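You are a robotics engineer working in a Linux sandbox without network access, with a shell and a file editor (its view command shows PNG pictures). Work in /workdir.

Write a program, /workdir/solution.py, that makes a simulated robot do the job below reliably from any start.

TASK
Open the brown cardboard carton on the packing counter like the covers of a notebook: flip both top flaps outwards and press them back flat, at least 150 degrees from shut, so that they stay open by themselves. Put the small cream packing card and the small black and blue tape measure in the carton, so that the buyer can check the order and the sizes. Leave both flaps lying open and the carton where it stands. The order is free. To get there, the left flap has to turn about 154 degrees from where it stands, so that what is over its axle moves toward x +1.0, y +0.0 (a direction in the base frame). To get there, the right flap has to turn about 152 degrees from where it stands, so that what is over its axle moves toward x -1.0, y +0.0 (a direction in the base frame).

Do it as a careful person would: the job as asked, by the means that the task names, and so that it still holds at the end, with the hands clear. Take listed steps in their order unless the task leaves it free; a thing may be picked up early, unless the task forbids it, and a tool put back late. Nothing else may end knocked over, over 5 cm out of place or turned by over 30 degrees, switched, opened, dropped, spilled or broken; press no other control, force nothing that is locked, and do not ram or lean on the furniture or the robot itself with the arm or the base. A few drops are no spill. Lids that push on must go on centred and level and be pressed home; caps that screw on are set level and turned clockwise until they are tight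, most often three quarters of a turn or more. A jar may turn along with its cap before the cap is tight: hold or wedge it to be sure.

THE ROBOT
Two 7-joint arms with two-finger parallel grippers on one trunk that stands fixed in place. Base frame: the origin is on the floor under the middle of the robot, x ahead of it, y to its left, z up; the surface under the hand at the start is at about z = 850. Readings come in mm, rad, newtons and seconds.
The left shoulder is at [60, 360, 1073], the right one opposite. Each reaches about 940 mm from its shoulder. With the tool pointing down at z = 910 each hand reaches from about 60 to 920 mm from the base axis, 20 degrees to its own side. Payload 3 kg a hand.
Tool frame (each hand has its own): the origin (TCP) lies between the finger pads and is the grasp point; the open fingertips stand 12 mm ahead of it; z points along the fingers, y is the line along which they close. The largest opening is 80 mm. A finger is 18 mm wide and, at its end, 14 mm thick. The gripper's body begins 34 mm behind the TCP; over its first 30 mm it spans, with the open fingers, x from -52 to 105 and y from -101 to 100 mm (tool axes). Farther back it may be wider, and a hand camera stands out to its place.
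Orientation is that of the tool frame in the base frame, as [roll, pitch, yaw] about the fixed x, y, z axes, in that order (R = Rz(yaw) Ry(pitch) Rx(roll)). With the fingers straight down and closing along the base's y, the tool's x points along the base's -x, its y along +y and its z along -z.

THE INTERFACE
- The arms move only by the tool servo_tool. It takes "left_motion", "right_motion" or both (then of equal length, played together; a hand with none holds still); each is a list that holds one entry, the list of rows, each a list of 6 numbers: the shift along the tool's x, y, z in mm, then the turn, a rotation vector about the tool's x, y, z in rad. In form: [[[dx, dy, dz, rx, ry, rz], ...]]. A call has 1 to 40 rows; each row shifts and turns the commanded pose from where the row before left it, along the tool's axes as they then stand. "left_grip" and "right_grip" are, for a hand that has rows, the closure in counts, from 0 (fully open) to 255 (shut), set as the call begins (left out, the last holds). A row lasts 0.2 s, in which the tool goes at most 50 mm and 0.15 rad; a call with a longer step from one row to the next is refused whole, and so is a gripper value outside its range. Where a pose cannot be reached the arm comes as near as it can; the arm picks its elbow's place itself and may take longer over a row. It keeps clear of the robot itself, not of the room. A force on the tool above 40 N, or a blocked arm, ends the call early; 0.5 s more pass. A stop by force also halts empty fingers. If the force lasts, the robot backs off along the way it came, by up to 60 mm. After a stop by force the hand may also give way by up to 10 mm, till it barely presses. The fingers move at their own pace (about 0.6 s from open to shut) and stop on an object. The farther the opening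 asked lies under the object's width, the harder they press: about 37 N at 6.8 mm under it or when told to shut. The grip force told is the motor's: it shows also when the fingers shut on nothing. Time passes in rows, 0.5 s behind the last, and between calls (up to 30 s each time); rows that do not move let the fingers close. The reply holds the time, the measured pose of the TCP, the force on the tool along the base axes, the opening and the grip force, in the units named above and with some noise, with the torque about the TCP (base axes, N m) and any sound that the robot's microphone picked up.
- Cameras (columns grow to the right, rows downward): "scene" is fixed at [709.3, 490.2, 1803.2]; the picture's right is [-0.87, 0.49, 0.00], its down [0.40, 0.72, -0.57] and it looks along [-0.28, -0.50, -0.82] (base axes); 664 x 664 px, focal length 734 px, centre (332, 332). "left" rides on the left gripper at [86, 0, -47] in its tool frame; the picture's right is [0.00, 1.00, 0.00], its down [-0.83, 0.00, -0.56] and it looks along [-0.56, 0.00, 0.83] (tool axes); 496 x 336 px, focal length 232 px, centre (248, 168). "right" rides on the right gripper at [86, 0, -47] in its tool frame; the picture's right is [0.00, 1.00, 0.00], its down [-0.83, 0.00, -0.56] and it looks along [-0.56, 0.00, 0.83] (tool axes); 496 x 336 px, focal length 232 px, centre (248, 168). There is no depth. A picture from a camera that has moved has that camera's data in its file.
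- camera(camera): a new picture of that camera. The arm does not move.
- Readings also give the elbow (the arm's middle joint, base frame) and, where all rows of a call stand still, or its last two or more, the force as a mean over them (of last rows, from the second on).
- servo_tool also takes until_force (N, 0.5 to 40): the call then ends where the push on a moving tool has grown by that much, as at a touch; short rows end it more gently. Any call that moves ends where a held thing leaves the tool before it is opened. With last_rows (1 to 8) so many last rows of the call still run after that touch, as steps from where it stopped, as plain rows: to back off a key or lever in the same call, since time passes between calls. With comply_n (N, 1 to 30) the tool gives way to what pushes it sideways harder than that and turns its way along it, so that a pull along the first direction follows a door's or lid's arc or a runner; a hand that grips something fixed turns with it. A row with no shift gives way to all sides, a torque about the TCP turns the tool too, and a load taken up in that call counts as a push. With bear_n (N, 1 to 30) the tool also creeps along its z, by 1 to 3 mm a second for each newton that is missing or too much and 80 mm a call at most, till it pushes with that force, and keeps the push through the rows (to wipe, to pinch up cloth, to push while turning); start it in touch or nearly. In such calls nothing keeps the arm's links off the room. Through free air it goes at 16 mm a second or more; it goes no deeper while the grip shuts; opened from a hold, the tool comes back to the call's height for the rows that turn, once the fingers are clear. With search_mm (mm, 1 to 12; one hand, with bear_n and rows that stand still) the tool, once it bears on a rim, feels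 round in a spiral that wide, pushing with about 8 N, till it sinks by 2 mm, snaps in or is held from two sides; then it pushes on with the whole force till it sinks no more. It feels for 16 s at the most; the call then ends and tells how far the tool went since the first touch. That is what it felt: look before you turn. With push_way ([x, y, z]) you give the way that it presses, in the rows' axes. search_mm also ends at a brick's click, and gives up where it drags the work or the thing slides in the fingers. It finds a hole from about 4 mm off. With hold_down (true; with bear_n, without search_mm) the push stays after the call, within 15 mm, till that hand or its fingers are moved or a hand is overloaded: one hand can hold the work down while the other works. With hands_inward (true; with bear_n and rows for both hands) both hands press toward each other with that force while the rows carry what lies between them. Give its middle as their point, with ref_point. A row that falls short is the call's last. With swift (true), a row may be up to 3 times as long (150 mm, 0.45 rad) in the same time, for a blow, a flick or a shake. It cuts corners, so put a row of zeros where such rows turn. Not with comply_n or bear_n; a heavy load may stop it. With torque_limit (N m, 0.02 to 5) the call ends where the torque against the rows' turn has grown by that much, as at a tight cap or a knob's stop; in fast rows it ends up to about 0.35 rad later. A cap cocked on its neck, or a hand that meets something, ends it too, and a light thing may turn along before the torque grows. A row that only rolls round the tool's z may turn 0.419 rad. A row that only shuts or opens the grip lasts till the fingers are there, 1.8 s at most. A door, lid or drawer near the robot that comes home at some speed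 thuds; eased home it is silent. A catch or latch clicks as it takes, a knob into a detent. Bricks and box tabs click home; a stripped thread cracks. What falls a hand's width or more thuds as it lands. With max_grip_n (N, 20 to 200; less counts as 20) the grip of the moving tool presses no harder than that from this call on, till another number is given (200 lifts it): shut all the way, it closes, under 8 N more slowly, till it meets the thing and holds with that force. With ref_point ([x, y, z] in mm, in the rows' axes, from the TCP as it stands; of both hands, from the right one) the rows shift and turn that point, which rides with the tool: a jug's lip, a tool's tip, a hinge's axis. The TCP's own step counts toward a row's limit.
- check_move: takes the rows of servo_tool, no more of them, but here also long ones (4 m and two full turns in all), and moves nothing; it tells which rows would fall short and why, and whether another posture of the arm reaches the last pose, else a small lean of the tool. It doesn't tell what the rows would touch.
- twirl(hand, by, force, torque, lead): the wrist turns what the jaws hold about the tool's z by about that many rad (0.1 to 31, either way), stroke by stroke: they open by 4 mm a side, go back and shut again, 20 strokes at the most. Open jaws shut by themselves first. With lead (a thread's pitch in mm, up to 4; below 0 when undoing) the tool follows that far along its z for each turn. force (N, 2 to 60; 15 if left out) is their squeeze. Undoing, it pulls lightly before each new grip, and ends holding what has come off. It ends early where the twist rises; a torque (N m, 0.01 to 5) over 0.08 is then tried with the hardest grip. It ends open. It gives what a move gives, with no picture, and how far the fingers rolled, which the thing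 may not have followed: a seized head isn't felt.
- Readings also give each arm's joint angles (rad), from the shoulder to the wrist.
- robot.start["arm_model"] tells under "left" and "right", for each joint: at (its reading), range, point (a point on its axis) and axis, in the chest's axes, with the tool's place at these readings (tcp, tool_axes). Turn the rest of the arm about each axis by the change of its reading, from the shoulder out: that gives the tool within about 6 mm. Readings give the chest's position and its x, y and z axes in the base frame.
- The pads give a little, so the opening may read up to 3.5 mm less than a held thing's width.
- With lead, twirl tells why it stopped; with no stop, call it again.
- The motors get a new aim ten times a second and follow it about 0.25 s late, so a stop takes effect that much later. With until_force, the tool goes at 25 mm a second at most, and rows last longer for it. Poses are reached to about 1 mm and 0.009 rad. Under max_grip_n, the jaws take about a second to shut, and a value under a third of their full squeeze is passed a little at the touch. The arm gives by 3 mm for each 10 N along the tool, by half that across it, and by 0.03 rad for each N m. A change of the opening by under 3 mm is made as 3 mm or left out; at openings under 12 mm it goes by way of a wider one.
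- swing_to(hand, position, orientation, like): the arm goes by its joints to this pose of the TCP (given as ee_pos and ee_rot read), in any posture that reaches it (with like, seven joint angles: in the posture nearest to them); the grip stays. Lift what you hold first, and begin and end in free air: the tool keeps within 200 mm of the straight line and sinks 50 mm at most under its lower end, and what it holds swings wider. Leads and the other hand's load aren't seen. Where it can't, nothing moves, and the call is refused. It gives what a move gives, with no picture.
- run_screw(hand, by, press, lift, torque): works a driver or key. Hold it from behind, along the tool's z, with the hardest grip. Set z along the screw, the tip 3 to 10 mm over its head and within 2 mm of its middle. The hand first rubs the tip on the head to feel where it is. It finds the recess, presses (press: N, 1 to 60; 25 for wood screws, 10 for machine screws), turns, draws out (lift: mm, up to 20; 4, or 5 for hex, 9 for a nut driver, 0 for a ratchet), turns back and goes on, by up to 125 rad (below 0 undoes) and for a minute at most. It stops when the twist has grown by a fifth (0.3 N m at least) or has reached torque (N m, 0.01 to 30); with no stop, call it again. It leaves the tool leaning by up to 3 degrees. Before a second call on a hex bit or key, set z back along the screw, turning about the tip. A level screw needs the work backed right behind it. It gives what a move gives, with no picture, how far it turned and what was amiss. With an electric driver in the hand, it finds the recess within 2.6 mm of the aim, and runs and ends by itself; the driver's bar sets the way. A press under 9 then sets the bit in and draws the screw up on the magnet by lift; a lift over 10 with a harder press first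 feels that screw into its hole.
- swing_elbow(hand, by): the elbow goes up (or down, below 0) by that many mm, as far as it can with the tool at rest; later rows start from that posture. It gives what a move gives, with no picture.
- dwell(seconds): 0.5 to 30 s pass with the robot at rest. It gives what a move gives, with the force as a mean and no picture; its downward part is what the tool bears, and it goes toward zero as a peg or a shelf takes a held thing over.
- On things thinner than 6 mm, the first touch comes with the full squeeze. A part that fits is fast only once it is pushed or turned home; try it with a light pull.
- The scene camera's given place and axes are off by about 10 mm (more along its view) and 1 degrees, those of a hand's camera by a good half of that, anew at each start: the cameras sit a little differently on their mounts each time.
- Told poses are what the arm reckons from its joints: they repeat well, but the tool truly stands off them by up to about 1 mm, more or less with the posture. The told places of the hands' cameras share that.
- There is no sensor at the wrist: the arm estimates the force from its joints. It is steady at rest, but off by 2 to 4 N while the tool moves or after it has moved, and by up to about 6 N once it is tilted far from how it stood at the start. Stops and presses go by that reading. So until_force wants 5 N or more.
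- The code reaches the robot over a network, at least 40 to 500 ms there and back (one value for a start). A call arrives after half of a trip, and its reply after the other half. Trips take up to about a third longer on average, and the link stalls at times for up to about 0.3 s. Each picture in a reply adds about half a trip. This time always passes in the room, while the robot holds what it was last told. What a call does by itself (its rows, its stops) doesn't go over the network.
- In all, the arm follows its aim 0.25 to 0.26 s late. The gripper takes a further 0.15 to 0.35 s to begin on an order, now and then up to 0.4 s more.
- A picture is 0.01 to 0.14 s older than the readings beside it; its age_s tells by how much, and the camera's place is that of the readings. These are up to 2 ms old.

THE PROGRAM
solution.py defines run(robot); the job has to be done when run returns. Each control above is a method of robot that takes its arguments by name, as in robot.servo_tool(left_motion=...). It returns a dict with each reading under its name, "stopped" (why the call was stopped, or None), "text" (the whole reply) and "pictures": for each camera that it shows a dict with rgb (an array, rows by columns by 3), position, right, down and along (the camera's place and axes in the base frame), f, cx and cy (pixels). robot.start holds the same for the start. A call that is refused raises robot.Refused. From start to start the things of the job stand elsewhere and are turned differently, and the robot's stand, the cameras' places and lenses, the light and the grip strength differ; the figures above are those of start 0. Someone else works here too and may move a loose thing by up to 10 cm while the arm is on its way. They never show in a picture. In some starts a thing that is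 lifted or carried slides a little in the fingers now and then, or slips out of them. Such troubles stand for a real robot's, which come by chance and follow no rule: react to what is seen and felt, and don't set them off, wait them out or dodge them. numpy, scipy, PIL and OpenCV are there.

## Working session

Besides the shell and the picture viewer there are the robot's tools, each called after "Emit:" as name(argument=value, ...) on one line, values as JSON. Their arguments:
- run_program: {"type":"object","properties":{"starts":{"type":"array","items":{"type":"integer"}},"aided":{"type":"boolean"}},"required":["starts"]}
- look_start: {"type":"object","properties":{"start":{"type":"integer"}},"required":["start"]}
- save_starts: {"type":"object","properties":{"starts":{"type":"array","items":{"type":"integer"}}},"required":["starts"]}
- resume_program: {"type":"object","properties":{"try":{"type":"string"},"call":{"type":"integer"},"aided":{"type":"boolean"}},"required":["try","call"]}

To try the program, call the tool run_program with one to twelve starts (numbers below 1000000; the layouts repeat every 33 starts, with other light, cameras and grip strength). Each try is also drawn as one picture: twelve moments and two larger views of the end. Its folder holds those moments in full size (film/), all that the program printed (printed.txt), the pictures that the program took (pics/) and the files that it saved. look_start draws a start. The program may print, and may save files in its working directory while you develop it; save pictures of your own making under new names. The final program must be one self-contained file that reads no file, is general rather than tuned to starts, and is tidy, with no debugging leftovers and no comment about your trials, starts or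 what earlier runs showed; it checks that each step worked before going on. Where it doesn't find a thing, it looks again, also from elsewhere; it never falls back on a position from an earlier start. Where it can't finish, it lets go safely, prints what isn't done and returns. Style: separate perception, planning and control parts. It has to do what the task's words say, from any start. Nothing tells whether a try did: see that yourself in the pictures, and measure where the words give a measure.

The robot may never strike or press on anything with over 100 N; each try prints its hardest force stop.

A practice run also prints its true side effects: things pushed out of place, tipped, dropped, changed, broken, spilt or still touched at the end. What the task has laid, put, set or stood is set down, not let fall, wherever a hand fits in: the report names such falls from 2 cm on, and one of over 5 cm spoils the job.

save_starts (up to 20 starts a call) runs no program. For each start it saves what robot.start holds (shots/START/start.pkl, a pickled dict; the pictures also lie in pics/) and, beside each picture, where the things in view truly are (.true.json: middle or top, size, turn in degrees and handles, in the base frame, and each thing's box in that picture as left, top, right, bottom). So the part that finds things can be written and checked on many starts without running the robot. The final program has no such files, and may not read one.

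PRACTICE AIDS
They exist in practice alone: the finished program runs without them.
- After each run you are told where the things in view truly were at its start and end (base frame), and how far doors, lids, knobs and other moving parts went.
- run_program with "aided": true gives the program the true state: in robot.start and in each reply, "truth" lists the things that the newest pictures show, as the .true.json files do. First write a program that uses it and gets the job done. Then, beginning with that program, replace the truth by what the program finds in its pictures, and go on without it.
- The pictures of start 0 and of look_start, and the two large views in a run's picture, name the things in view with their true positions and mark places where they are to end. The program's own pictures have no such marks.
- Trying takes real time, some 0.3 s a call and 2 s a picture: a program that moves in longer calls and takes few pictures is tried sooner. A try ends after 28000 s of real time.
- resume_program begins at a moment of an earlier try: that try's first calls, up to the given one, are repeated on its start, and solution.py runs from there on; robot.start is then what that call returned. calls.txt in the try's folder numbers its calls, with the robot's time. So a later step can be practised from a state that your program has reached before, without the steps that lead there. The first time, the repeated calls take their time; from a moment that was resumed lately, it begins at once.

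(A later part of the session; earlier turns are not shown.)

Emit:
run_program(starts=[483,484,486,487,488,489,490,491,492,493,494], aided=false)

```text
start 483: the program ran to its end; ended at 277 s after 158 calls; force stops 0; side effects: none; picture: runs/108_start483/film.png
truly, at the start (base frame, mm): left flap middle [621.0, 96.0, 952.0], turned to 10.8 degrees (shut 0.0, open 170.0); right flap middle [503.0, 60.0, 954.0], turned to 12.9 degrees (shut 0.0, open 170.0); packing card middle [410.0, -320.0, 850.0], turned -90.0 degrees; unsealed red-marked Brivenn t-shirt carton middle [562.0, 78.0, 895.0], turned -163.0 degrees; tape measure middle [440.0, 401.0, 883.0], turned -117.0 degrees; lid middle [800.0, 200.0, 1060.0], turned -90.0 degrees; bagged t-shirt middle [561.0, 75.0, 917.0]; iron plug middle [885.0, 540.0, 1050.0], turned -90.0 degrees; water bottle middle [800.0, 200.0, 956.0], turned -90.0 degrees; rubber stamp middle [580.0, -230.0, 889.0], turned -90.0 degrees; bagged t-shirt middle [561.0, 78.0, 892.0]
truly, at the end (base frame, mm): left flap middle [727.0, 129.0, 956.0], turned to 165.1 degrees (shut 0.0, open 170.0); right flap middle [394.0, 26.0, 954.0], turned to 166.7 degrees (shut 0.0, open 170.0); packing card middle [604.0, -70.0, 892.0], turned 18.0 degrees; unsealed red-marked Brivenn t-shirt carton middle [561.0, 78.0, 895.0], turned -163.0 degrees; tape measure middle [512.0, 232.0, 887.0], turned -166.0 degrees; rubber stamp middle [580.0, -230.0, 889.0], turned -90.0 degrees; lid middle [800.0, 200.0, 1060.0], turned -90.0 degrees
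truly, parts that move: left flap turns from 0 (shut) to 170 (open) degrees: 10.8 at the start, 2.7 to 165.1 on the way, 165.1 at the end; right flap turns from 0 (shut) to 170 (open) degrees: 12.9 at the start, 12.9 to 166.7 on the way, 166.7 at the end; cash box key turns from 0 (shut) to 90 (open) degrees: 0 at the start, 0 to 0 on the way, 0 at the end; cash box lid turns from 0 (shut) to 105 (open) degrees: -0 at the start, -0 to -0 on the way, -0 at the end; top packing counter drawer slides from 0 (shut) to 488 (open) mm: 0 at the start, 0 to 0 on the way, 0 at the end
put the card in: the card is not where it was
Done.

start 484: the program ran to its end; ended at 326 s after 158 calls; force stops 0; side effects: none; picture: runs/108_start484/film.png
truly, at the start (base frame, mm): left flap middle [668.0, 113.0, 952.0], turned to 10.8 degrees (shut 0.0, open 170.0); right flap middle [552.0, 159.0, 954.0], turned to 12.9 degrees (shut 0.0, open 170.0); packing card middle [460.0, -370.0, 850.0], turned -90.0 degrees; unsealed red-marked Brivenn t-shirt carton middle [610.0, 136.0, 895.0], turned 159.0 degrees; tape measure middle [385.0, 332.0, 883.0], turned 132.0 degrees; bagged t-shirt middle [608.0, 135.0, 917.0]; lid middle [850.0, 150.0, 1060.0], turned -90.0 degrees
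truly, at the end (base frame, mm): left flap middle [770.0, 73.0, 955.0], turned to 165.8 degrees (shut 0.0, open 170.0); right flap middle [446.0, 201.0, 954.0], turned to 166.5 degrees (shut 0.0, open 170.0); packing card middle [516.0, -5.0, 888.0], turned -22.0 degrees; unsealed red-marked Brivenn t-shirt carton middle [608.0, 137.0, 895.0], turned 158.0 degrees; tape measure middle [667.0, 286.0, 887.0], turned 157.0 degrees; rubber stamp middle [630.0, -280.0, 889.0], turned -90.0 degrees
truly, parts that move: left flap turns from 0 (shut) to 170 (open) degrees: 10.8 at the start, 10.8 to 165.8 on the way, 165.8 at the end; right flap turns from 0 (shut) to 170 (open) degrees: 12.9 at the start, 0.3 to 166.5 on the way, 166.5 at the end; iron heat dial turns from 0 (shut) to 270 (open) degrees: 0 at the start, 0 to 0 on the way, 0 at the end; top packing counter drawer slides from 0 (shut) to 488 (open) mm: 0 at the start, 0 to 0 on the way, 0 at the end; cash box key turns from 0 (shut) to 90 (open) degrees: 0 at the start, 0 to 0 on the way, 0 at the end; cash box lid turns from 0 (shut) to 105 (open) degrees: -0 at the start, -0 to -0 on the way, -0 at the end
Done.

start 486: the program ran to its end; ended at 353 s after 148 calls; force stops 0; side effects: none; picture: runs/108_start486/film.png
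truly, at the start (base frame, mm): left flap middle [696.0, 40.0, 952.0], turned to 10.8 degrees (shut 0.0, open 170.0); right flap middle [573.0, 56.0, 954.0], turned to 12.9 degrees (shut 0.0, open 170.0); packing card middle [460.0, -320.0, 850.0], turned -90.0 degrees; unsealed red-marked Brivenn t-shirt carton middle [635.0, 48.0, 895.0], turned 173.0 degrees; tape measure middle [429.0, 395.0, 883.0], turned 21.0 degrees; lid middle [850.0, 200.0, 1060.0], turned -90.0 degrees; rubber stamp middle [630.0, -230.0, 889.0], turned -90.0 degrees; water bottle middle [850.0, 200.0, 956.0], turned -90.0 degrees; bagged t-shirt middle [633.0, 46.0, 917.0]; bagged t-shirt middle [634.0, 49.0, 892.0]; tumbler middle [850.0, 320.0, 896.0], turned -90.0 degrees; bagged t-shirt middle [636.0, 51.0, 867.0]; iron plug middle [935.0, 540.0, 1050.0], turned -90.0 degrees
truly, at the end (base frame, mm): left flap middle [804.0, 27.0, 951.0], turned to 170.0 degrees (shut 0.0, open 170.0); right flap middle [457.0, 71.0, 956.0], turned to 164.9 degrees (shut 0.0, open 170.0); packing card middle [603.0, -115.0, 889.0], turned -7.0 degrees; unsealed red-marked Brivenn t-shirt carton middle [630.0, 49.0, 895.0], turned 173.0 degrees; tape measure middle [652.0, 208.0, 887.0], turned -7.0 degrees; rubber stamp middle [630.0, -230.0, 889.0], turned -90.0 degrees; lid middle [880.0, 234.0, 1060.0], turned -90.0 degrees
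truly, parts that move: left flap turns from 0 (shut) to 170 (open) degrees: 10.8 at the start, 10.8 to 170 on the way, 170 at the end; right flap turns from 0 (shut) to 170 (open) degrees: 12.9 at the start, -0 to 164.9 on the way, 164.9 at the end; cash box key turns from 0 (shut) to 90 (open) degrees: 0 at the start, 0 to 0 on the way, 0 at the end; cash box lid turns from 0 (shut) to 105 (open) degrees: -0 at the start, -0 to -0 on the way, -0 at the end; top packing counter drawer slides from 0 (shut) to 488 (open) mm: 0 at the start, 0 to 0 on the way, 0 at the end
Done.

start 487: the program ran to its end; ended at 243 s after 118 calls; force stops 0; side effects: none; picture: runs/108_start487/film.png
truly, at the start (base frame, mm): left flap middle [723.0, 22.0, 952.0], turned to 10.8 degrees (shut 0.0, open 170.0); right flap middle [689.0, -98.0, 954.0], turned to 12.9 degrees (shut 0.0, open 170.0); packing card middle [610.0, -420.0, 850.0], turned -90.0 degrees; unsealed red-marked Brivenn t-shirt carton middle [706.0, -38.0, 895.0], turned -106.0 degrees; tape measure middle [812.0, 323.0, 883.0], turned 135.0 degrees; lid middle [1000.0, 100.0, 1060.0], turned -90.0 degrees; bagged t-shirt middle [707.0, -40.0, 917.0]
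truly, at the end (base frame, mm): left flap middle [751.0, 130.0, 954.0], turned to 166.5 degrees (shut 0.0, open 170.0); right flap middle [656.0, -206.0, 954.0], turned to 167.1 degrees (shut 0.0, open 170.0); packing card middle [836.0, -115.0, 890.0], turned -107.0 degrees; unsealed red-marked Brivenn t-shirt carton middle [703.0, -38.0, 895.0], turned -106.0 degrees; tape measure middle [548.0, 4.0, 887.0], turned -105.0 degrees
truly, parts that move: left flap turns from 0 (shut) to 170 (open) degrees: 10.8 at the start, 1.8 to 166.5 on the way, 166.5 at the end; right flap turns from 0 (shut) to 170 (open) degrees: 12.9 at the start, 12.9 to 167.1 on the way, 167.1 at the end; top packing counter drawer slides from 0 (shut) to 488 (open) mm: 0 at the start, 0 to 0 on the way, 0 at the end; iron heat dial turns from 0 (shut) to 270 (open) degrees: 0 at the start, 0 to 0 on the way, 0 at the end; cash box key turns from 0 (shut) to 90 (open) degrees: 0 at the start, 0 to 0 on the way, 0 at the end; cash box lid turns from 0 (shut) to 105 (open) degrees: -0 at the start, -0 to -0 on the way, -0 at the end
Done.

start 488: the program ran to its end; ended at 270 s after 118 calls; force stops 0; side effects: none; picture: runs/108_start488/film.png
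truly, at the start (base frame, mm): left flap middle [532.0, 100.0, 952.0], turned to 10.8 degrees (shut 0.0, open 170.0); right flap middle [408.0, 100.0, 954.0], turned to 12.9 degrees (shut 0.0, open 170.0); packing card middle [360.0, -320.0, 850.0], turned -90.0 degrees; unsealed red-marked Brivenn t-shirt carton middle [470.0, 100.0, 895.0], turned -180.0 degrees; tape measure middle [424.0, 371.0, 883.0], turned 163.0 degrees; rubber stamp middle [530.0, -230.0, 889.0], turned -90.0 degrees; lid middle [750.0, 200.0, 1060.0], turned -90.0 degrees; ink pad middle [710.0, -220.0, 858.0], turned -90.0 degrees; tape dispenser middle [760.0, -20.0, 886.0], turned -90.0 degrees; bagged t-shirt middle [468.0, 98.0, 917.0]; bagged t-shirt middle [469.0, 101.0, 892.0]; water bottle middle [750.0, 200.0, 956.0], turned -90.0 degrees
truly, at the end (base frame, mm): left flap middle [645.0, 101.0, 954.0], turned to 167.1 degrees (shut 0.0, open 170.0); right flap middle [295.0, 100.0, 953.0], turned to 167.8 degrees (shut 0.0, open 170.0); packing card middle [464.0, -54.0, 892.0], turned 1.0 degrees; unsealed red-marked Brivenn t-shirt carton middle [470.0, 100.0, 895.0], turned -180.0 degrees; tape measure middle [470.0, 261.0, 887.0], turned -180.0 degrees; rubber stamp middle [530.0, -230.0, 889.0], turned -90.0 degrees
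truly, parts that move: left flap turns from 0 (shut) to 170 (open) degrees: 10.8 at the start, 2 to 167.1 on the way, 167.1 at the end; right flap turns from 0 (shut) to 170 (open) degrees: 12.9 at the start, 12.9 to 167.8 on the way, 167.8 at the end; cash box key turns from 0 (shut) to 90 (open) degrees: 0 at the start, 0 to 0 on the way, 0 at the end; cash box lid turns from 0 (shut) to 105 (open) degrees: -0 at the start, -0 to -0 on the way, -0 at the end; iron heat dial turns from 0 (shut) to 270 (open) degrees: 0 at the start, 0 to 0 on the way, 0 at the end; top packing counter drawer slides from 0 (shut) to 488 (open) mm: 0 at the start, 0 to 0 on the way, 0 at the end
Done.

start 489: the program ran to its end; ended at 293 s after 148 calls; force stops 0; side effects: none; picture: runs/108_start489/film.png
truly, at the start (base frame, mm): left flap middle [715.0, -52.0, 952.0], turned to 10.8 degrees (shut 0.0, open 170.0); right flap middle [592.0, -34.0, 954.0], turned to 12.9 degrees (shut 0.0, open 170.0); packing card middle [460.0, -420.0, 850.0], turned -90.0 degrees; unsealed red-marked Brivenn t-shirt carton middle [654.0, -43.0, 895.0], turned 172.0 degrees; tape measure middle [563.0, 256.0, 883.0], turned -66.0 degrees; rubber stamp middle [630.0, -330.0, 889.0], turned -90.0 degrees; lid middle [850.0, 100.0, 1060.0], turned -90.0 degrees; bagged t-shirt middle [652.0, -44.0, 917.0]; bagged t-shirt middle [653.0, -42.0, 892.0]; bagged t-shirt middle [655.0, -40.0, 867.0]; water bottle middle [850.0, 100.0, 956.0], turned -90.0 degrees
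truly, at the end (base frame, mm): left flap middle [827.0, -71.0, 952.0], turned to 168.5 degrees (shut 0.0, open 170.0); right flap middle [481.0, -16.0, 954.0], turned to 166.5 degrees (shut 0.0, open 170.0); packing card middle [638.0, -208.0, 888.0], turned -9.0 degrees; unsealed red-marked Brivenn t-shirt carton middle [654.0, -43.0, 895.0], turned 171.0 degrees; tape measure middle [679.0, 117.0, 887.0], turned 170.0 degrees; lid middle [864.0, 142.0, 1060.0], turned -91.0 degrees; rubber stamp middle [630.0, -330.0, 889.0], turned -90.0 degrees
truly, parts that move: left flap turns from 0 (shut) to 170 (open) degrees: 10.8 at the start, 10.8 to 168.5 on the way, 168.5 at the end; right flap turns from 0 (shut) to 170 (open) degrees: 12.9 at the start, -0 to 166.5 on the way, 166.5 at the end; cash box key turns from 0 (shut) to 90 (open) degrees: 0 at the start, 0 to 0 on the way, 0 at the end; cash box lid turns from 0 (shut) to 105 (open) degrees: -0 at the start, -0 to -0 on the way, -0 at the end; top packing counter drawer slides from 0 (shut) to 488 (open) mm: 0 at the start, 0 to 0 on the way, 0 at the end
Done.

start 490: the program ran to its end; ended at 347 s after 149 calls; force stops 0; side effects: none; picture: runs/108_start490/film.png
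truly, at the start (base frame, mm): left flap middle [630.0, 235.0, 952.0], turned to 10.8 degrees (shut 0.0, open 170.0); right flap middle [535.0, 155.0, 954.0], turned to 12.9 degrees (shut 0.0, open 170.0); packing card middle [460.0, -270.0, 850.0], turned -90.0 degrees; unsealed red-marked Brivenn t-shirt carton middle [583.0, 195.0, 895.0], turned -140.0 degrees; tape measure middle [453.0, 482.0, 883.0], turned -164.0 degrees; rubber stamp middle [630.0, -180.0, 889.0], turned -90.0 degrees; bagged t-shirt middle [583.0, 192.0, 917.0]; bagged t-shirt middle [582.0, 195.0, 892.0]
truly, at the end (base frame, mm): left flap middle [719.0, 308.0, 955.0], turned to 166.2 degrees (shut 0.0, open 170.0); right flap middle [450.0, 84.0, 952.0], turned to 168.7 degrees (shut 0.0, open 170.0); packing card middle [689.0, 67.0, 889.0], turned 40.0 degrees; unsealed red-marked Brivenn t-shirt carton middle [584.0, 196.0, 895.0], turned -140.0 degrees; tape measure middle [479.0, 321.0, 887.0], turned -140.0 degrees; rubber stamp middle [630.0, -180.0, 889.0], turned -90.0 degrees
truly, parts that move: left flap turns from 0 (shut) to 170 (open) degrees: 10.8 at the start, 2.8 to 166.2 on the way, 166.2 at the end; right flap turns from 0 (shut) to 170 (open) degrees: 12.9 at the start, 12.9 to 168.7 on the way, 168.7 at the end; cash box key turns from 0 (shut) to 90 (open) degrees: 0 at the start, 0 to 0 on the way, 0 at the end; cash box lid turns from 0 (shut) to 105 (open) degrees: -0 at the start, -0 to -0 on the way, -0 at the end; top packing counter drawer slides from 0 (shut) to 488 (open) mm: 0 at the start, 0 to 0 on the way, 0 at the end
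Done.

start 491: the program ran to its end; ended at 252 s after 140 calls; force stops 0; side effects: none; picture: runs/108_start491/film.png
truly, at the start (base frame, mm): left flap middle [510.0, 8.0, 952.0], turned to 10.8 degrees (shut 0.0, open 170.0); right flap middle [387.0, 22.0, 954.0], turned to 12.9 degrees (shut 0.0, open 170.0); packing card middle [360.0, -370.0, 850.0], turned -90.0 degrees; unsealed red-marked Brivenn t-shirt carton middle [449.0, 15.0, 895.0], turned 173.0 degrees; tape measure middle [650.0, 269.0, 883.0], turned 29.0 degrees; lid middle [750.0, 150.0, 1060.0], turned -90.0 degrees; water bottle middle [750.0, 150.0, 956.0], turned -90.0 degrees; rubber stamp middle [530.0, -280.0, 889.0], turned -90.0 degrees; tumbler middle [750.0, 270.0, 896.0], turned -90.0 degrees; bagged t-shirt middle [447.0, 13.0, 917.0]; iron plug middle [835.0, 490.0, 1050.0], turned -90.0 degrees; ink pad middle [710.0, -270.0, 858.0], turned -90.0 degrees; bagged t-shirt middle [448.0, 16.0, 892.0]; pen pot middle [760.0, 410.0, 899.0], turned -90.0 degrees; cash box lid middle [691.0, -510.0, 913.0], turned to -0.0 degrees (shut 0.0, open 105.0); cash box key middle [606.0, -509.0, 886.0], turned to 0.0 degrees (shut 0.0, open 90.0)
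truly, at the end (base frame, mm): left flap middle [624.0, -4.0, 954.0], turned to 167.1 degrees (shut 0.0, open 170.0); right flap middle [276.0, 34.0, 953.0], turned to 167.5 degrees (shut 0.0, open 170.0); packing card middle [437.0, -149.0, 888.0], turned -6.0 degrees; unsealed red-marked Brivenn t-shirt carton middle [450.0, 15.0, 895.0], turned 174.0 degrees; tape measure middle [466.0, 175.0, 887.0], turned -4.0 degrees; rubber stamp middle [530.0, -280.0, 889.0], turned -90.0 degrees
truly, parts that move: left flap turns from 0 (shut) to 170 (open) degrees: 10.8 at the start, 2.2 to 167.1 on the way, 167.1 at the end; right flap turns from 0 (shut) to 170 (open) degrees: 12.9 at the start, 12.9 to 167.5 on the way, 167.5 at the end; cash box lid turns from 0 (shut) to 105 (open) degrees: -0 at the start, -0 to -0 on the way, -0 at the end; cash box key turns from 0 (shut) to 90 (open) degrees: 0 at the start, 0 to 0 on the way, 0 at the end; top packing counter drawer slides from 0 (shut) to 488 (open) mm: 0 at the start, 0 to 0 on the way, 0 at the end; shop scale tare button slides from 0 (shut) to 2 (open) mm: -0 at the start, -0 to -0 on the way, -0 at the end
Done.

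start 492: the program ran to its end; ended at 337 s after 152 calls; force stops 0; side effects: none; picture: runs/108_start492/film.png
truly, at the start (base frame, mm): left flap middle [691.0, -130.0, 952.0], turned to 10.8 degrees (shut 0.0, open 170.0); right flap middle [568.0, -114.0, 954.0], turned to 12.9 degrees (shut 0.0, open 170.0); packing card middle [510.0, -470.0, 850.0], turned -90.0 degrees; unsealed red-marked Brivenn t-shirt carton middle [630.0, -122.0, 895.0], turned 172.0 degrees; tape measure middle [635.0, 201.0, 883.0], turned -99.0 degrees; lid middle [900.0, 50.0, 1060.0], turned -90.0 degrees; bagged t-shirt middle [628.0, -124.0, 917.0]; bagged t-shirt middle [629.0, -121.0, 892.0]; rubber stamp middle [680.0, -380.0, 889.0], turned -90.0 degrees
truly, at the end (base frame, mm): left flap middle [800.0, -148.0, 952.0], turned to 169.1 degrees (shut 0.0, open 170.0); right flap middle [454.0, -97.0, 955.0], turned to 165.7 degrees (shut 0.0, open 170.0); packing card middle [610.0, -287.0, 889.0], turned -8.0 degrees; unsealed red-marked Brivenn t-shirt carton middle [627.0, -122.0, 895.0], turned 172.0 degrees; tape measure middle [650.0, 38.0, 887.0], turned 172.0 degrees; rubber stamp middle [680.0, -380.0, 889.0], turned -90.0 degrees
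truly, parts that move: left flap turns from 0 (shut) to 170 (open) degrees: 10.8 at the start, 10.8 to 169.1 on the way, 169.1 at the end; right flap turns from 0 (shut) to 170 (open) degrees: 12.9 at the start, -0 to 165.7 on the way, 165.7 at the end; cash box key turns from 0 (shut) to 90 (open) degrees: 0 at the start, 0 to 0 on the way, 0 at the end; top packing counter drawer slides from 0 (shut) to 488 (open) mm: 0 at the start, 0 to 0 on the way, 0 at the end; cash box lid turns from 0 (shut) to 105 (open) degrees: -0 at the start, -0 to -0 on the way, -0 at the end
put the tape measure in: it has slipped out of the fingers
Done.

start 493: the program ran to its end; ended at 265 s after 141 calls; force stops 0; side effects: none; picture: runs/108_start493/film.png
truly, at the start (base frame, mm): left flap middle [539.0, 109.0, 952.0], turned to 10.8 degrees (shut 0.0, open 170.0); right flap middle [457.0, 202.0, 954.0], turned to 12.9 degrees (shut 0.0, open 170.0); packing card middle [410.0, -270.0, 850.0], turned -90.0 degrees; unsealed red-marked Brivenn t-shirt carton middle [498.0, 155.0, 895.0], turned 131.0 degrees; tape measure middle [475.0, 489.0, 883.0], turned -156.0 degrees; rubber stamp middle [580.0, -180.0, 889.0], turned -90.0 degrees; bagged t-shirt middle [495.0, 155.0, 917.0]; ink pad middle [760.0, -170.0, 858.0], turned -90.0 degrees; lid middle [800.0, 250.0, 1060.0], turned -90.0 degrees; tape dispenser middle [810.0, 30.0, 886.0], turned -90.0 degrees; bagged t-shirt middle [498.0, 156.0, 892.0]; bagged t-shirt middle [501.0, 157.0, 867.0]
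truly, at the end (base frame, mm): left flap middle [612.0, 22.0, 953.0], turned to 167.6 degrees (shut 0.0, open 170.0); right flap middle [385.0, 288.0, 955.0], turned to 165.6 degrees (shut 0.0, open 170.0); packing card middle [368.0, 54.0, 888.0], turned -49.0 degrees; unsealed red-marked Brivenn t-shirt carton middle [498.0, 155.0, 895.0], turned 131.0 degrees; tape measure middle [622.0, 262.0, 887.0], turned 130.0 degrees
truly, parts that move: left flap turns from 0 (shut) to 170 (open) degrees: 10.8 at the start, 10.8 to 167.6 on the way, 167.6 at the end; right flap turns from 0 (shut) to 170 (open) degrees: 12.9 at the start, 1.2 to 165.6 on the way, 165.6 at the end; cash box key turns from 0 (shut) to 90 (open) degrees: 0 at the start, 0 to 0 on the way, 0 at the end; cash box lid turns from 0 (shut) to 105 (open) degrees: -0 at the start, -0 to -0 on the way, -0 at the end; top packing counter drawer slides from 0 (shut) to 488 (open) mm: 0 at the start, 0 to 0 on the way, 0 at the end
Done.

start 494: the program ran to its end; ended at 264 s after 143 calls; force stops 0; side effects: none; picture: runs/108_start494/film.png
truly, at the start (base frame, mm): left flap middle [532.0, 50.0, 952.0], turned to 10.8 degrees (shut 0.0, open 170.0); right flap middle [408.0, 50.0, 954.0], turned to 12.9 degrees (shut 0.0, open 170.0); packing card middle [360.0, -370.0, 850.0], turned -90.0 degrees; unsealed red-marked Brivenn t-shirt carton middle [470.0, 50.0, 895.0], turned -180.0 degrees; tape measure middle [455.0, 298.0, 883.0], turned -12.0 degrees; lid middle [750.0, 150.0, 1060.0], turned -90.0 degrees; rubber stamp middle [530.0, -280.0, 889.0], turned -90.0 degrees; iron plug middle [835.0, 490.0, 1050.0], turned -90.0 degrees; ink pad middle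 [710.0, -270.0, 858.0], turned -90.0 degrees; water bottle middle [750.0, 150.0, 956.0], turned -90.0 degrees
truly, at the end (base frame, mm): left flap middle [646.0, 50.0, 955.0], turned to 166.2 degrees (shut 0.0, open 170.0); right flap middle [296.0, 50.0, 952.0], turned to 169.0 degrees (shut 0.0, open 170.0); packing card middle [447.0, -115.0, 888.0], turned 0.0 degrees; unsealed red-marked Brivenn t-shirt carton middle [471.0, 50.0, 895.0], turned -180.0 degrees; tape measure middle [470.0, 212.0, 887.0], turned 179.0 degrees; rubber stamp middle [530.0, -280.0, 889.0], turned -90.0 degrees
truly, parts that move: left flap turns from 0 (shut) to 170 (open) degrees: 10.8 at the start, 2.2 to 166.2 on the way, 166.2 at the end; right flap turns from 0 (shut) to 170 (open) degrees: 12.9 at the start, 12.9 to 169 on the way, 169 at the end; cash box key turns from 0 (shut) to 90 (open) degrees: 0 at the start, 0 to 0 on the way, 0 at the end; cash box lid turns from 0 (shut) to 105 (open) degrees: -0 at the start, -0 to -0 on the way, -0 at the end; top packing counter drawer slides from 0 (shut) to 488 (open) mm: 0 at the start, 0 to 0 on the way, 0 at the end
put the tape measure in: the tape is not where it was
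Done.
```

Emit:
run_program(starts=[495,496,497,498,499,500,501,502,503,504,518], aided=false)

```text
start 495: the program ran to its end; ended at 258 s after 147 calls; force stops 0; side effects: none; picture: runs/109_start495/film.png
truly, at the start (base frame, mm): left flap middle [582.0, 100.0, 952.0], turned to 10.8 degrees (shut 0.0, open 170.0); right flap middle [458.0, 100.0, 954.0], turned to 12.9 degrees (shut 0.0, open 170.0); packing card middle [410.0, -320.0, 850.0], turned -90.0 degrees; unsealed red-marked Brivenn t-shirt carton middle [520.0, 100.0, 895.0], turned -180.0 degrees; tape measure middle [413.0, 385.0, 883.0], turned -16.0 degrees; lid middle [800.0, 200.0, 1060.0], turned -90.0 degrees; water bottle middle [800.0, 200.0, 956.0], turned -90.0 degrees; rubber stamp middle [580.0, -230.0, 889.0], turned -90.0 degrees; iron plug middle [885.0, 540.0, 1050.0], turned -90.0 degrees; bagged t-shirt middle [518.0, 98.0, 917.0]; tumbler middle [800.0, 320.0, 896.0], turned -90.0 degrees; bagged t-shirt middle [519.0, 101.0, 892.0]; pen pot middle [810.0, 460.0, 899.0], turned -90.0 degrees; bagged t-shirt middle [520.0, 103.0, 867.0]
truly, at the end (base frame, mm): left flap middle [693.0, 100.0, 953.0], turned to 167.5 degrees (shut 0.0, open 170.0); right flap middle [343.0, 100.0, 953.0], turned to 167.9 degrees (shut 0.0, open 170.0); packing card middle [514.0, -55.0, 892.0], turned 1.0 degrees; unsealed red-marked Brivenn t-shirt carton middle [518.0, 100.0, 895.0], turned -180.0 degrees; tape measure middle [516.0, 263.0, 887.0], turned 1.0 degrees; rubber stamp middle [580.0, -230.0, 889.0], turned -90.0 degrees
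truly, parts that move: left flap turns from 0 (shut) to 170 (open) degrees: 10.8 at the start, 3.2 to 167.5 on the way, 167.5 at the end; right flap turns from 0 (shut) to 170 (open) degrees: 12.9 at the start, 12.9 to 167.9 on the way, 167.9 at the end; cash box key turns from 0 (shut) to 90 (open) degrees: 0 at the start, 0 to 0 on the way, 0 at the end; cash box lid turns from 0 (shut) to 105 (open) degrees: -0 at the start, -0 to -0 on the way, -0 at the end; top packing counter drawer slides from 0 (shut) to 488 (open) mm: 0 at the start, 0 to 0 on the way, 0 at the end
put the card in: the card is not where it was
Done.

start 496: the program ran to its end; ended at 352 s after 170 calls; force stops 0; side effects: none; picture: runs/109_start496/film.png
truly, at the start (base frame, mm): left flap middle [599.0, 110.0, 952.0], turned to 10.8 degrees (shut 0.0, open 170.0); right flap middle [475.0, 102.0, 954.0], turned to 12.9 degrees (shut 0.0, open 170.0); packing card middle [410.0, -320.0, 850.0], turned -90.0 degrees; unsealed red-marked Brivenn t-shirt carton middle [537.0, 106.0, 895.0], turned -176.0 degrees; tape measure middle [332.0, 261.0, 883.0], turned 47.0 degrees; rubber stamp middle [580.0, -230.0, 889.0], turned -90.0 degrees; lid middle [800.0, 200.0, 1060.0], turned -90.0 degrees; bagged t-shirt middle [535.0, 104.0, 917.0]; ink pad middle [760.0, -220.0, 858.0], turned -90.0 degrees; bagged t-shirt middle [536.0, 107.0, 892.0]; iron plug middle [885.0, 540.0, 1050.0], turned -90.0 degrees
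truly, at the end (base frame, mm): left flap middle [711.0, 115.0, 951.0], turned to 169.9 degrees (shut 0.0, open 170.0); right flap middle [362.0, 99.0, 956.0], turned to 165.1 degrees (shut 0.0, open 170.0); packing card middle [540.0, -58.0, 888.0], turned 3.0 degrees; unsealed red-marked Brivenn t-shirt carton middle [536.0, 107.0, 895.0], turned -177.0 degrees; tape measure middle [528.0, 267.0, 887.0], turned 2.0 degrees; rubber stamp middle [580.0, -230.0, 889.0], turned -90.0 degrees
truly, parts that move: left flap turns from 0 (shut) to 170 (open) degrees: 10.8 at the start, 10.8 to 169.9 on the way, 169.9 at the end; right flap turns from 0 (shut) to 170 (open) degrees: 12.9 at the start, -0 to 165.1 on the way, 165.1 at the end; cash box key turns from 0 (shut) to 90 (open) degrees: 0 at the start, 0 to 0 on the way, 0 at the end; cash box lid turns from 0 (shut) to 105 (open) degrees: -0 at the start, -0 to -0 on the way, -0 at the end; iron heat dial turns from 0 (shut) to 270 (open) degrees: 0 at the start, 0 to 0 on the way, 0 at the end; top packing counter drawer slides from 0 (shut) to 488 (open) mm: 0 at the start, 0 to 0 on the way, 0 at the end
put the card in: the card is not where it was
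Done.

start 497: the program ran to its end; ended at 328 s after 175 calls; force stops 0; side effects: none; picture: runs/109_start497/film.png
truly, at the start (base frame, mm): left flap middle [582.0, 50.0, 952.0], turned to 10.8 degrees (shut 0.0, open 170.0); right flap middle [458.0, 50.0, 954.0], turned to 12.9 degrees (shut 0.0, open 170.0); packing card middle [410.0, -370.0, 850.0], turned -90.0 degrees; unsealed red-marked Brivenn t-shirt carton middle [520.0, 50.0, 895.0], turned -180.0 degrees; tape measure middle [469.0, 274.0, 883.0], turned 171.0 degrees; lid middle [800.0, 150.0, 1060.0], turned -90.0 degrees; bagged t-shirt middle [518.0, 48.0, 917.0]; bagged t-shirt middle [519.0, 51.0, 892.0]; rubber stamp middle [580.0, -280.0, 889.0], turned -90.0 degrees; water bottle middle [800.0, 150.0, 956.0], turned -90.0 degrees; tumbler middle [800.0, 270.0, 896.0], turned -90.0 degrees; iron plug middle [885.0, 490.0, 1050.0], turned -90.0 degrees
truly, at the end (base frame, mm): left flap middle [695.0, 50.0, 955.0], turned to 166.1 degrees (shut 0.0, open 170.0); right flap middle [345.0, 50.0, 952.0], turned to 168.4 degrees (shut 0.0, open 170.0); packing card middle [557.0, -114.0, 888.0], turned 0.0 degrees; unsealed red-marked Brivenn t-shirt carton middle [520.0, 50.0, 895.0], turned -180.0 degrees; tape measure middle [521.0, 211.0, 887.0], turned 0.0 degrees; rubber stamp middle [580.0, -280.0, 889.0], turned -90.0 degrees
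truly, parts that move: left flap turns from 0 (shut) to 170 (open) degrees: 10.8 at the start, 2.1 to 166.1 on the way, 166.1 at the end; right flap turns from 0 (shut) to 170 (open) degrees: 12.9 at the start, 12.9 to 168.4 on the way, 168.4 at the end; cash box key turns from 0 (shut) to 90 (open) degrees: 0 at the start, 0 to 0 on the way, 0 at the end; cash box lid turns from 0 (shut) to 105 (open) degrees: -0 at the start, -0 to -0 on the way, -0 at the end; top packing counter drawer slides from 0 (shut) to 488 (open) mm: 0 at the start, 0 to 0 on the way, 0 at the end
put the tape measure in: the tape is not where it was
put the tape measure in: it has slipped out of the fingers
put the tape measure in: the tape is not where it was
Done.

start 498: the program ran to its end; ended at 321 s after 153 calls; force stops 0; side effects: none; picture: runs/109_start498/film.png
truly, at the start (base frame, mm): left flap middle [667.0, 61.0, 952.0], turned to 10.8 degrees (shut 0.0, open 170.0); right flap middle [543.0, 56.0, 954.0], turned to 12.9 degrees (shut 0.0, open 170.0); packing card middle [460.0, -370.0, 850.0], turned -90.0 degrees; unsealed red-marked Brivenn t-shirt carton middle [605.0, 58.0, 895.0], turned -178.0 degrees; tape measure middle [424.0, 362.0, 883.0], turned 119.0 degrees; lid middle [850.0, 150.0, 1060.0], turned -90.0 degrees; bagged t-shirt middle [603.0, 56.0, 917.0]; water bottle middle [850.0, 150.0, 956.0], turned -90.0 degrees; bagged t-shirt middle [604.0, 59.0, 892.0]; rubber stamp middle [630.0, -280.0, 889.0], turned -90.0 degrees; tumbler middle [850.0, 270.0, 896.0], turned -90.0 degrees; bagged t-shirt middle [605.0, 61.0, 867.0]; pen pot middle [860.0, 410.0, 899.0], turned -90.0 degrees
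truly, at the end (base frame, mm): left flap middle [777.0, 67.0, 953.0], turned to 167.4 degrees (shut 0.0, open 170.0); right flap middle [428.0, 51.0, 956.0], turned to 165.3 degrees (shut 0.0, open 170.0); packing card middle [616.0, -106.0, 888.0], turned 3.0 degrees; unsealed red-marked Brivenn t-shirt carton middle [602.0, 59.0, 895.0], turned -177.0 degrees; tape measure middle [594.0, 220.0, 887.0], turned -178.0 degrees; rubber stamp middle [630.0, -280.0, 889.0], turned -90.0 degrees
truly, parts that move: left flap turns from 0 (shut) to 170 (open) degrees: 10.8 at the start, 10.8 to 167.4 on the way, 167.4 at the end; right flap turns from 0 (shut) to 170 (open) degrees: 12.9 at the start, -0 to 165.3 on the way, 165.3 at the end; cash box key turns from 0 (shut) to 90 (open) degrees: 0 at the start, 0 to 0 on the way, 0 at the end; cash box lid turns from 0 (shut) to 105 (open) degrees: -0 at the start, -0 to -0 on the way, -0 at the end; top packing counter drawer slides from 0 (shut) to 488 (open) mm: 0 at the start, 0 to 0 on the way, 0 at the end
put the tape measure in: it has slipped out of the fingers
Done.

start 499: the program ran to its end; ended at 251 s after 140 calls; force stops 0; side effects: none; picture: runs/109_start499/film.png
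truly, at the start (base frame, mm): left flap middle [596.0, 57.0, 952.0], turned to 10.8 degrees (shut 0.0, open 170.0); right flap middle [472.0, 63.0, 954.0], turned to 12.9 degrees (shut 0.0, open 170.0); packing card middle [410.0, -420.0, 850.0], turned -90.0 degrees; unsealed red-marked Brivenn t-shirt carton middle [534.0, 60.0, 895.0], turned 177.0 degrees; tape measure middle [344.0, 210.0, 883.0], turned 18.0 degrees; lid middle [800.0, 100.0, 1060.0], turned -90.0 degrees; rubber stamp middle [580.0, -330.0, 889.0], turned -90.0 degrees; iron plug middle [885.0, 440.0, 1050.0], turned -90.0 degrees; bagged t-shirt middle [532.0, 58.0, 917.0]; bagged t-shirt middle [533.0, 61.0, 892.0]
truly, at the end (base frame, mm): left flap middle [707.0, 50.0, 954.0], turned to 167.1 degrees (shut 0.0, open 170.0); right flap middle [358.0, 71.0, 955.0], turned to 166.1 degrees (shut 0.0, open 170.0); packing card middle [532.0, -92.0, 892.0], turned -5.0 degrees; unsealed red-marked Brivenn t-shirt carton middle [532.0, 61.0, 895.0], turned 177.0 degrees; tape measure middle [541.0, 222.0, 887.0], turned -4.0 degrees; rubber stamp middle [580.0, -330.0, 889.0], turned -90.0 degrees
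truly, parts that move: left flap turns from 0 (shut) to 170 (open) degrees: 10.8 at the start, 10.8 to 167.1 on the way, 167.1 at the end; right flap turns from 0 (shut) to 170 (open) degrees: 12.9 at the start, -0 to 166.1 on the way, 166.1 at the end; cash box key turns from 0 (shut) to 90 (open) degrees: 0 at the start, 0 to 0 on the way, 0 at the end; cash box lid turns from 0 (shut) to 105 (open) degrees: -0 at the start, -0 to -0 on the way, -0 at the end; iron heat dial turns from 0 (shut) to 270 (open) degrees: 0 at the start, 0 to 0 on the way, 0 at the end; top packing counter drawer slides from 0 (shut) to 488 (open) mm: 0 at the start, 0 to 0 on the way, 0 at the end
Done.

start 500: the program ran to its end; ended at 280 s after 140 calls; force stops 0; side effects: none; picture: runs/109_start500/film.png
truly, at the start (base frame, mm): left flap middle [632.0, 68.0, 952.0], turned to 10.8 degrees (shut 0.0, open 170.0); right flap middle [532.0, -6.0, 954.0], turned to 12.9 degrees (shut 0.0, open 170.0); packing card middle [460.0, -370.0, 850.0], turned -90.0 degrees; unsealed red-marked Brivenn t-shirt carton middle [582.0, 31.0, 895.0], turned -144.0 degrees; tape measure middle [638.0, 382.0, 883.0], turned 116.0 degrees; bagged t-shirt middle [582.0, 28.0, 917.0]; bagged t-shirt middle [581.0, 31.0, 892.0]; lid middle [850.0, 150.0, 1060.0], turned -90.0 degrees; rubber stamp middle [630.0, -280.0, 889.0], turned -90.0 degrees; bagged t-shirt middle [580.0, 34.0, 867.0]; water bottle middle [850.0, 150.0, 956.0], turned -90.0 degrees
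truly, at the end (base frame, mm): left flap middle [722.0, 135.0, 955.0], turned to 165.5 degrees (shut 0.0, open 170.0); right flap middle [442.0, -73.0, 954.0], turned to 166.8 degrees (shut 0.0, open 170.0); packing card middle [663.0, -115.0, 888.0], turned 37.0 degrees; unsealed red-marked Brivenn t-shirt carton middle [582.0, 31.0, 895.0], turned -143.0 degrees; tape measure middle [483.0, 161.0, 887.0], turned -143.0 degrees; rubber stamp middle [630.0, -280.0, 889.0], turned -90.0 degrees
truly, parts that move: left flap turns from 0 (shut) to 170 (open) degrees: 10.8 at the start, 3.8 to 165.5 on the way, 165.5 at the end; right flap turns from 0 (shut) to 170 (open) degrees: 12.9 at the start, 12.9 to 166.8 on the way, 166.8 at the end; cash box key turns from 0 (shut) to 90 (open) degrees: 0 at the start, 0 to 0 on the way, 0 at the end; cash box lid turns from 0 (shut) to 105 (open) degrees: -0 at the start, -0 to -0 on the way, -0 at the end; top packing counter drawer slides from 0 (shut) to 488 (open) mm: 0 at the start, 0 to 0 on the way, 0 at the end; iron heat dial turns from 0 (shut) to 270 (open) degrees: 0 at the start, 0 to 0 on the way, 0 at the end
Done.

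start 501: the program ran to its end; ended at 271 s after 140 calls; force stops 0; side effects: none; picture: runs/109_start501/film.png
truly, at the start (base frame, mm): left flap middle [645.0, 139.0, 952.0], turned to 10.8 degrees (shut 0.0, open 170.0); right flap middle [615.0, 19.0, 954.0], turned to 12.9 degrees (shut 0.0, open 170.0); packing card middle [510.0, -370.0, 850.0], turned -90.0 degrees; unsealed red-marked Brivenn t-shirt carton middle [630.0, 79.0, 895.0], turned -104.0 degrees; tape measure middle [633.0, 372.0, 883.0], turned 65.0 degrees; rubber stamp middle [680.0, -280.0, 889.0], turned -90.0 degrees; bagged t-shirt middle [631.0, 77.0, 917.0]; bagged t-shirt middle [629.0, 79.0, 892.0]
truly, at the end (base frame, mm): left flap middle [672.0, 250.0, 954.0], turned to 167.1 degrees (shut 0.0, open 170.0); right flap middle [589.0, -90.0, 952.0], turned to 168.9 degrees (shut 0.0, open 170.0); packing card middle [479.0, 94.0, 891.0], turned 76.0 degrees; unsealed red-marked Brivenn t-shirt carton middle [631.0, 80.0, 895.0], turned -104.0 degrees; tape measure middle [790.0, 41.0, 887.0], turned 77.0 degrees; rubber stamp middle [680.0, -280.0, 889.0], turned -90.0 degrees
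truly, parts that move: left flap turns from 0 (shut) to 170 (open) degrees: 10.8 at the start, 2.5 to 167.1 on the way, 167.1 at the end; right flap turns from 0 (shut) to 170 (open) degrees: 12.9 at the start, 12.9 to 168.9 on the way, 168.9 at the end; cash box key turns from 0 (shut) to 90 (open) degrees: 0 at the start, 0 to 0 on the way, 0 at the end; top packing counter drawer slides from 0 (shut) to 488 (open) mm: 0 at the start, 0 to 0 on the way, 0 at the end; cash box lid turns from 0 (shut) to 105 (open) degrees: -0 at the start, -0 to -0 on the way, -0 at the end
Done.

start 502: the program ran to its end; ended at 323 s after 164 calls; force stops 0; side effects: none; picture: runs/109_start502/film.png
truly, at the start (base frame, mm): left flap middle [648.0, 67.0, 952.0], turned to 10.8 degrees (shut 0.0, open 170.0); right flap middle [531.0, 108.0, 954.0], turned to 12.9 degrees (shut 0.0, open 170.0); packing card middle [460.0, -370.0, 850.0], turned -90.0 degrees; unsealed red-marked Brivenn t-shirt carton middle [590.0, 87.0, 895.0], turned 161.0 degrees; tape measure middle [541.0, 390.0, 883.0], turned -151.0 degrees; bagged t-shirt middle [588.0, 86.0, 917.0]; bagged t-shirt middle [589.0, 88.0, 892.0]; lid middle [850.0, 150.0, 1060.0], turned -90.0 degrees; rubber stamp middle [630.0, -280.0, 889.0], turned -90.0 degrees; water bottle middle [850.0, 150.0, 956.0], turned -90.0 degrees
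truly, at the end (base frame, mm): left flap middle [753.0, 30.0, 951.0], turned to 170.0 degrees (shut 0.0, open 170.0); right flap middle [423.0, 146.0, 956.0], turned to 164.7 degrees (shut 0.0, open 170.0); packing card middle [526.0, -66.0, 889.0], turned -19.0 degrees; unsealed red-marked Brivenn t-shirt carton middle [587.0, 88.0, 895.0], turned 161.0 degrees; tape measure middle [641.0, 242.0, 887.0], turned -21.0 degrees; rubber stamp middle [630.0, -280.0, 889.0], turned -90.0 degrees
truly, parts that move: left flap turns from 0 (shut) to 170 (open) degrees: 10.8 at the start, 10.8 to 170 on the way, 170 at the end; right flap turns from 0 (shut) to 170 (open) degrees: 12.9 at the start, 0.1 to 164.7 on the way, 164.7 at the end; cash box key turns from 0 (shut) to 90 (open) degrees: 0 at the start, 0 to 0 on the way, 0 at the end; cash box lid turns from 0 (shut) to 105 (open) degrees: -0 at the start, -0 to -0 on the way, -0 at the end; iron heat dial turns from 0 (shut) to 270 (open) degrees: 0 at the start, 0 to 0 on the way, 0 at the end; top packing counter drawer slides from 0 (shut) to 488 (open) mm: 0 at the start, 0 to 0 on the way, 0 at the end
put the card in: the card is not where it was
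Done.

start 503: the program ran to its end; ended at 225 s after 118 calls; force stops 0; side effects: none; picture: runs/109_start503/film.png
truly, at the start (base frame, mm): left flap middle [492.0, 29.0, 952.0], turned to 10.8 degrees (shut 0.0, open 170.0); right flap middle [406.0, 119.0, 954.0], turned to 12.9 degrees (shut 0.0, open 170.0); packing card middle [360.0, -370.0, 850.0], turned -90.0 degrees; unsealed red-marked Brivenn t-shirt carton middle [449.0, 74.0, 895.0], turned 134.0 degrees; tape measure middle [640.0, 384.0, 883.0], turned -116.0 degrees; lid middle [750.0, 150.0, 1060.0], turned -90.0 degrees; bagged t-shirt middle [446.0, 74.0, 917.0]; water bottle middle [750.0, 150.0, 956.0], turned -90.0 degrees; rubber stamp middle [530.0, -280.0, 889.0], turned -90.0 degrees; tumbler middle [750.0, 270.0, 896.0], turned -90.0 degrees; ink pad middle [710.0, -270.0, 858.0], turned -90.0 degrees; iron plug middle [835.0, 490.0, 1050.0], turned -90.0 degrees; pen pot middle [760.0, 410.0, 899.0], turned -90.0 degrees; tape dispenser middle [760.0, -70.0, 886.0], turned -90.0 degrees
truly, at the end (base frame, mm): left flap middle [570.0, -52.0, 954.0], turned to 166.4 degrees (shut 0.0, open 170.0); right flap middle [328.0, 200.0, 952.0], turned to 168.7 degrees (shut 0.0, open 170.0); packing card middle [336.0, -46.0, 888.0], turned -46.0 degrees; unsealed red-marked Brivenn t-shirt carton middle [449.0, 74.0, 895.0], turned 134.0 degrees; tape measure middle [566.0, 188.0, 887.0], turned 135.0 degrees
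truly, parts that move: left flap turns from 0 (shut) to 170 (open) degrees: 10.8 at the start, 2.8 to 166.4 on the way, 166.4 at the end; right flap turns from 0 (shut) to 170 (open) degrees: 12.9 at the start, 12.9 to 168.7 on the way, 168.7 at the end; cash box key turns from 0 (shut) to 90 (open) degrees: 0 at the start, 0 to 0 on the way, 0 at the end; cash box lid turns from 0 (shut) to 105 (open) degrees: -0 at the start, -0 to -0 on the way, -0 at the end; top packing counter drawer slides from 0 (shut) to 488 (open) mm: 0 at the start, 0 to 0 on the way, 0 at the end
Done.

start 504: the program ran to its end; ended at 228 s after 118 calls; force stops 0; side effects: none; picture: runs/109_start504/film.png
truly, at the start (base frame, mm): left flap middle [570.0, 160.0, 952.0], turned to 10.8 degrees (shut 0.0, open 170.0); right flap middle [452.0, 120.0, 954.0], turned to 12.9 degrees (shut 0.0, open 170.0); packing card middle [410.0, -270.0, 850.0], turned -90.0 degrees; unsealed red-marked Brivenn t-shirt carton middle [511.0, 140.0, 895.0], turned -161.0 degrees; tape measure middle [523.0, 477.0, 883.0], turned 178.0 degrees; rubber stamp middle [580.0, -180.0, 889.0], turned -90.0 degrees; bagged t-shirt middle [510.0, 137.0, 917.0]; lid middle [800.0, 250.0, 1060.0], turned -90.0 degrees; bagged t-shirt middle [510.0, 140.0, 892.0]; ink pad middle [760.0, -170.0, 858.0], turned -90.0 degrees
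truly, at the end (base frame, mm): left flap middle [676.0, 195.0, 954.0], turned to 167.2 degrees (shut 0.0, open 170.0); right flap middle [344.0, 84.0, 952.0], turned to 169.0 degrees (shut 0.0, open 170.0); packing card middle [552.0, -9.0, 892.0], turned 20.0 degrees; unsealed red-marked Brivenn t-shirt carton middle [511.0, 139.0, 895.0], turned -161.0 degrees; tape measure middle [459.0, 293.0, 887.0], turned -163.0 degrees; rubber stamp middle [580.0, -180.0, 889.0], turned -90.0 degrees
truly, parts that move: left flap turns from 0 (shut) to 170 (open) degrees: 10.8 at the start, 2.9 to 167.2 on the way, 167.2 at the end; right flap turns from 0 (shut) to 170 (open) degrees: 12.9 at the start, 12.9 to 169 on the way, 169 at the end; cash box key turns from 0 (shut) to 90 (open) degrees: 0 at the start, 0 to 0 on the way, 0 at the end; cash box lid turns from 0 (shut) to 105 (open) degrees: -0 at the start, -0 to -0 on the way, -0 at the end; top packing counter drawer slides from 0 (shut) to 488 (open) mm: 0 at the start, 0 to 0 on the way, 0 at the end; iron heat dial turns from 0 (shut) to 270 (open) degrees: 0 at the start, 0 to 0 on the way, 0 at the end
Done.

start 518: the program ran to its end; ended at 266 s after 140 calls; force stops 0; side effects: none; picture: runs/109_start518/film.png
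truly, at the start (base frame, mm): left flap middle [727.0, -15.0, 952.0], turned to 10.8 degrees (shut 0.0, open 170.0); right flap middle [669.0, 95.0, 954.0], turned to 12.9 degrees (shut 0.0, open 170.0); packing card middle [610.0, -420.0, 850.0], turned -90.0 degrees; unsealed red-marked Brivenn t-shirt carton middle [698.0, 40.0, 895.0], turned 118.0 degrees; tape measure middle [807.0, 304.0, 883.0], turned -58.0 degrees; bagged t-shirt middle [695.0, 41.0, 917.0]; bagged t-shirt middle [698.0, 41.0, 892.0]
truly, at the end (base frame, mm): left flap middle [778.0, -114.0, 952.0], turned to 169.1 degrees (shut 0.0, open 170.0); right flap middle [617.0, 197.0, 954.0], turned to 166.5 degrees (shut 0.0, open 170.0); packing card middle [554.0, -42.0, 888.0], turned -63.0 degrees; unsealed red-marked Brivenn t-shirt carton middle [697.0, 42.0, 895.0], turned 117.0 degrees; tape measure middle [840.0, 115.0, 887.0], turned -62.0 degrees
truly, parts that move: left flap turns from 0 (shut) to 170 (open) degrees: 10.8 at the start, 10.8 to 169.1 on the way, 169.1 at the end; right flap turns from 0 (shut) to 170 (open) degrees: 12.9 at the start, -0 to 166.5 on the way, 166.5 at the end; top packing counter drawer slides from 0 (shut) to 488 (open) mm: 0 at the start, 0 to 0 on the way, 0 at the end; cash box key turns from 0 (shut) to 90 (open) degrees: 0 at the start, 0 to 0 on the way, 0 at the end; cash box lid turns from 0 (shut) to 105 (open) degrees: -0 at the start, -0 to -0 on the way, -0 at the end
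Done.
```

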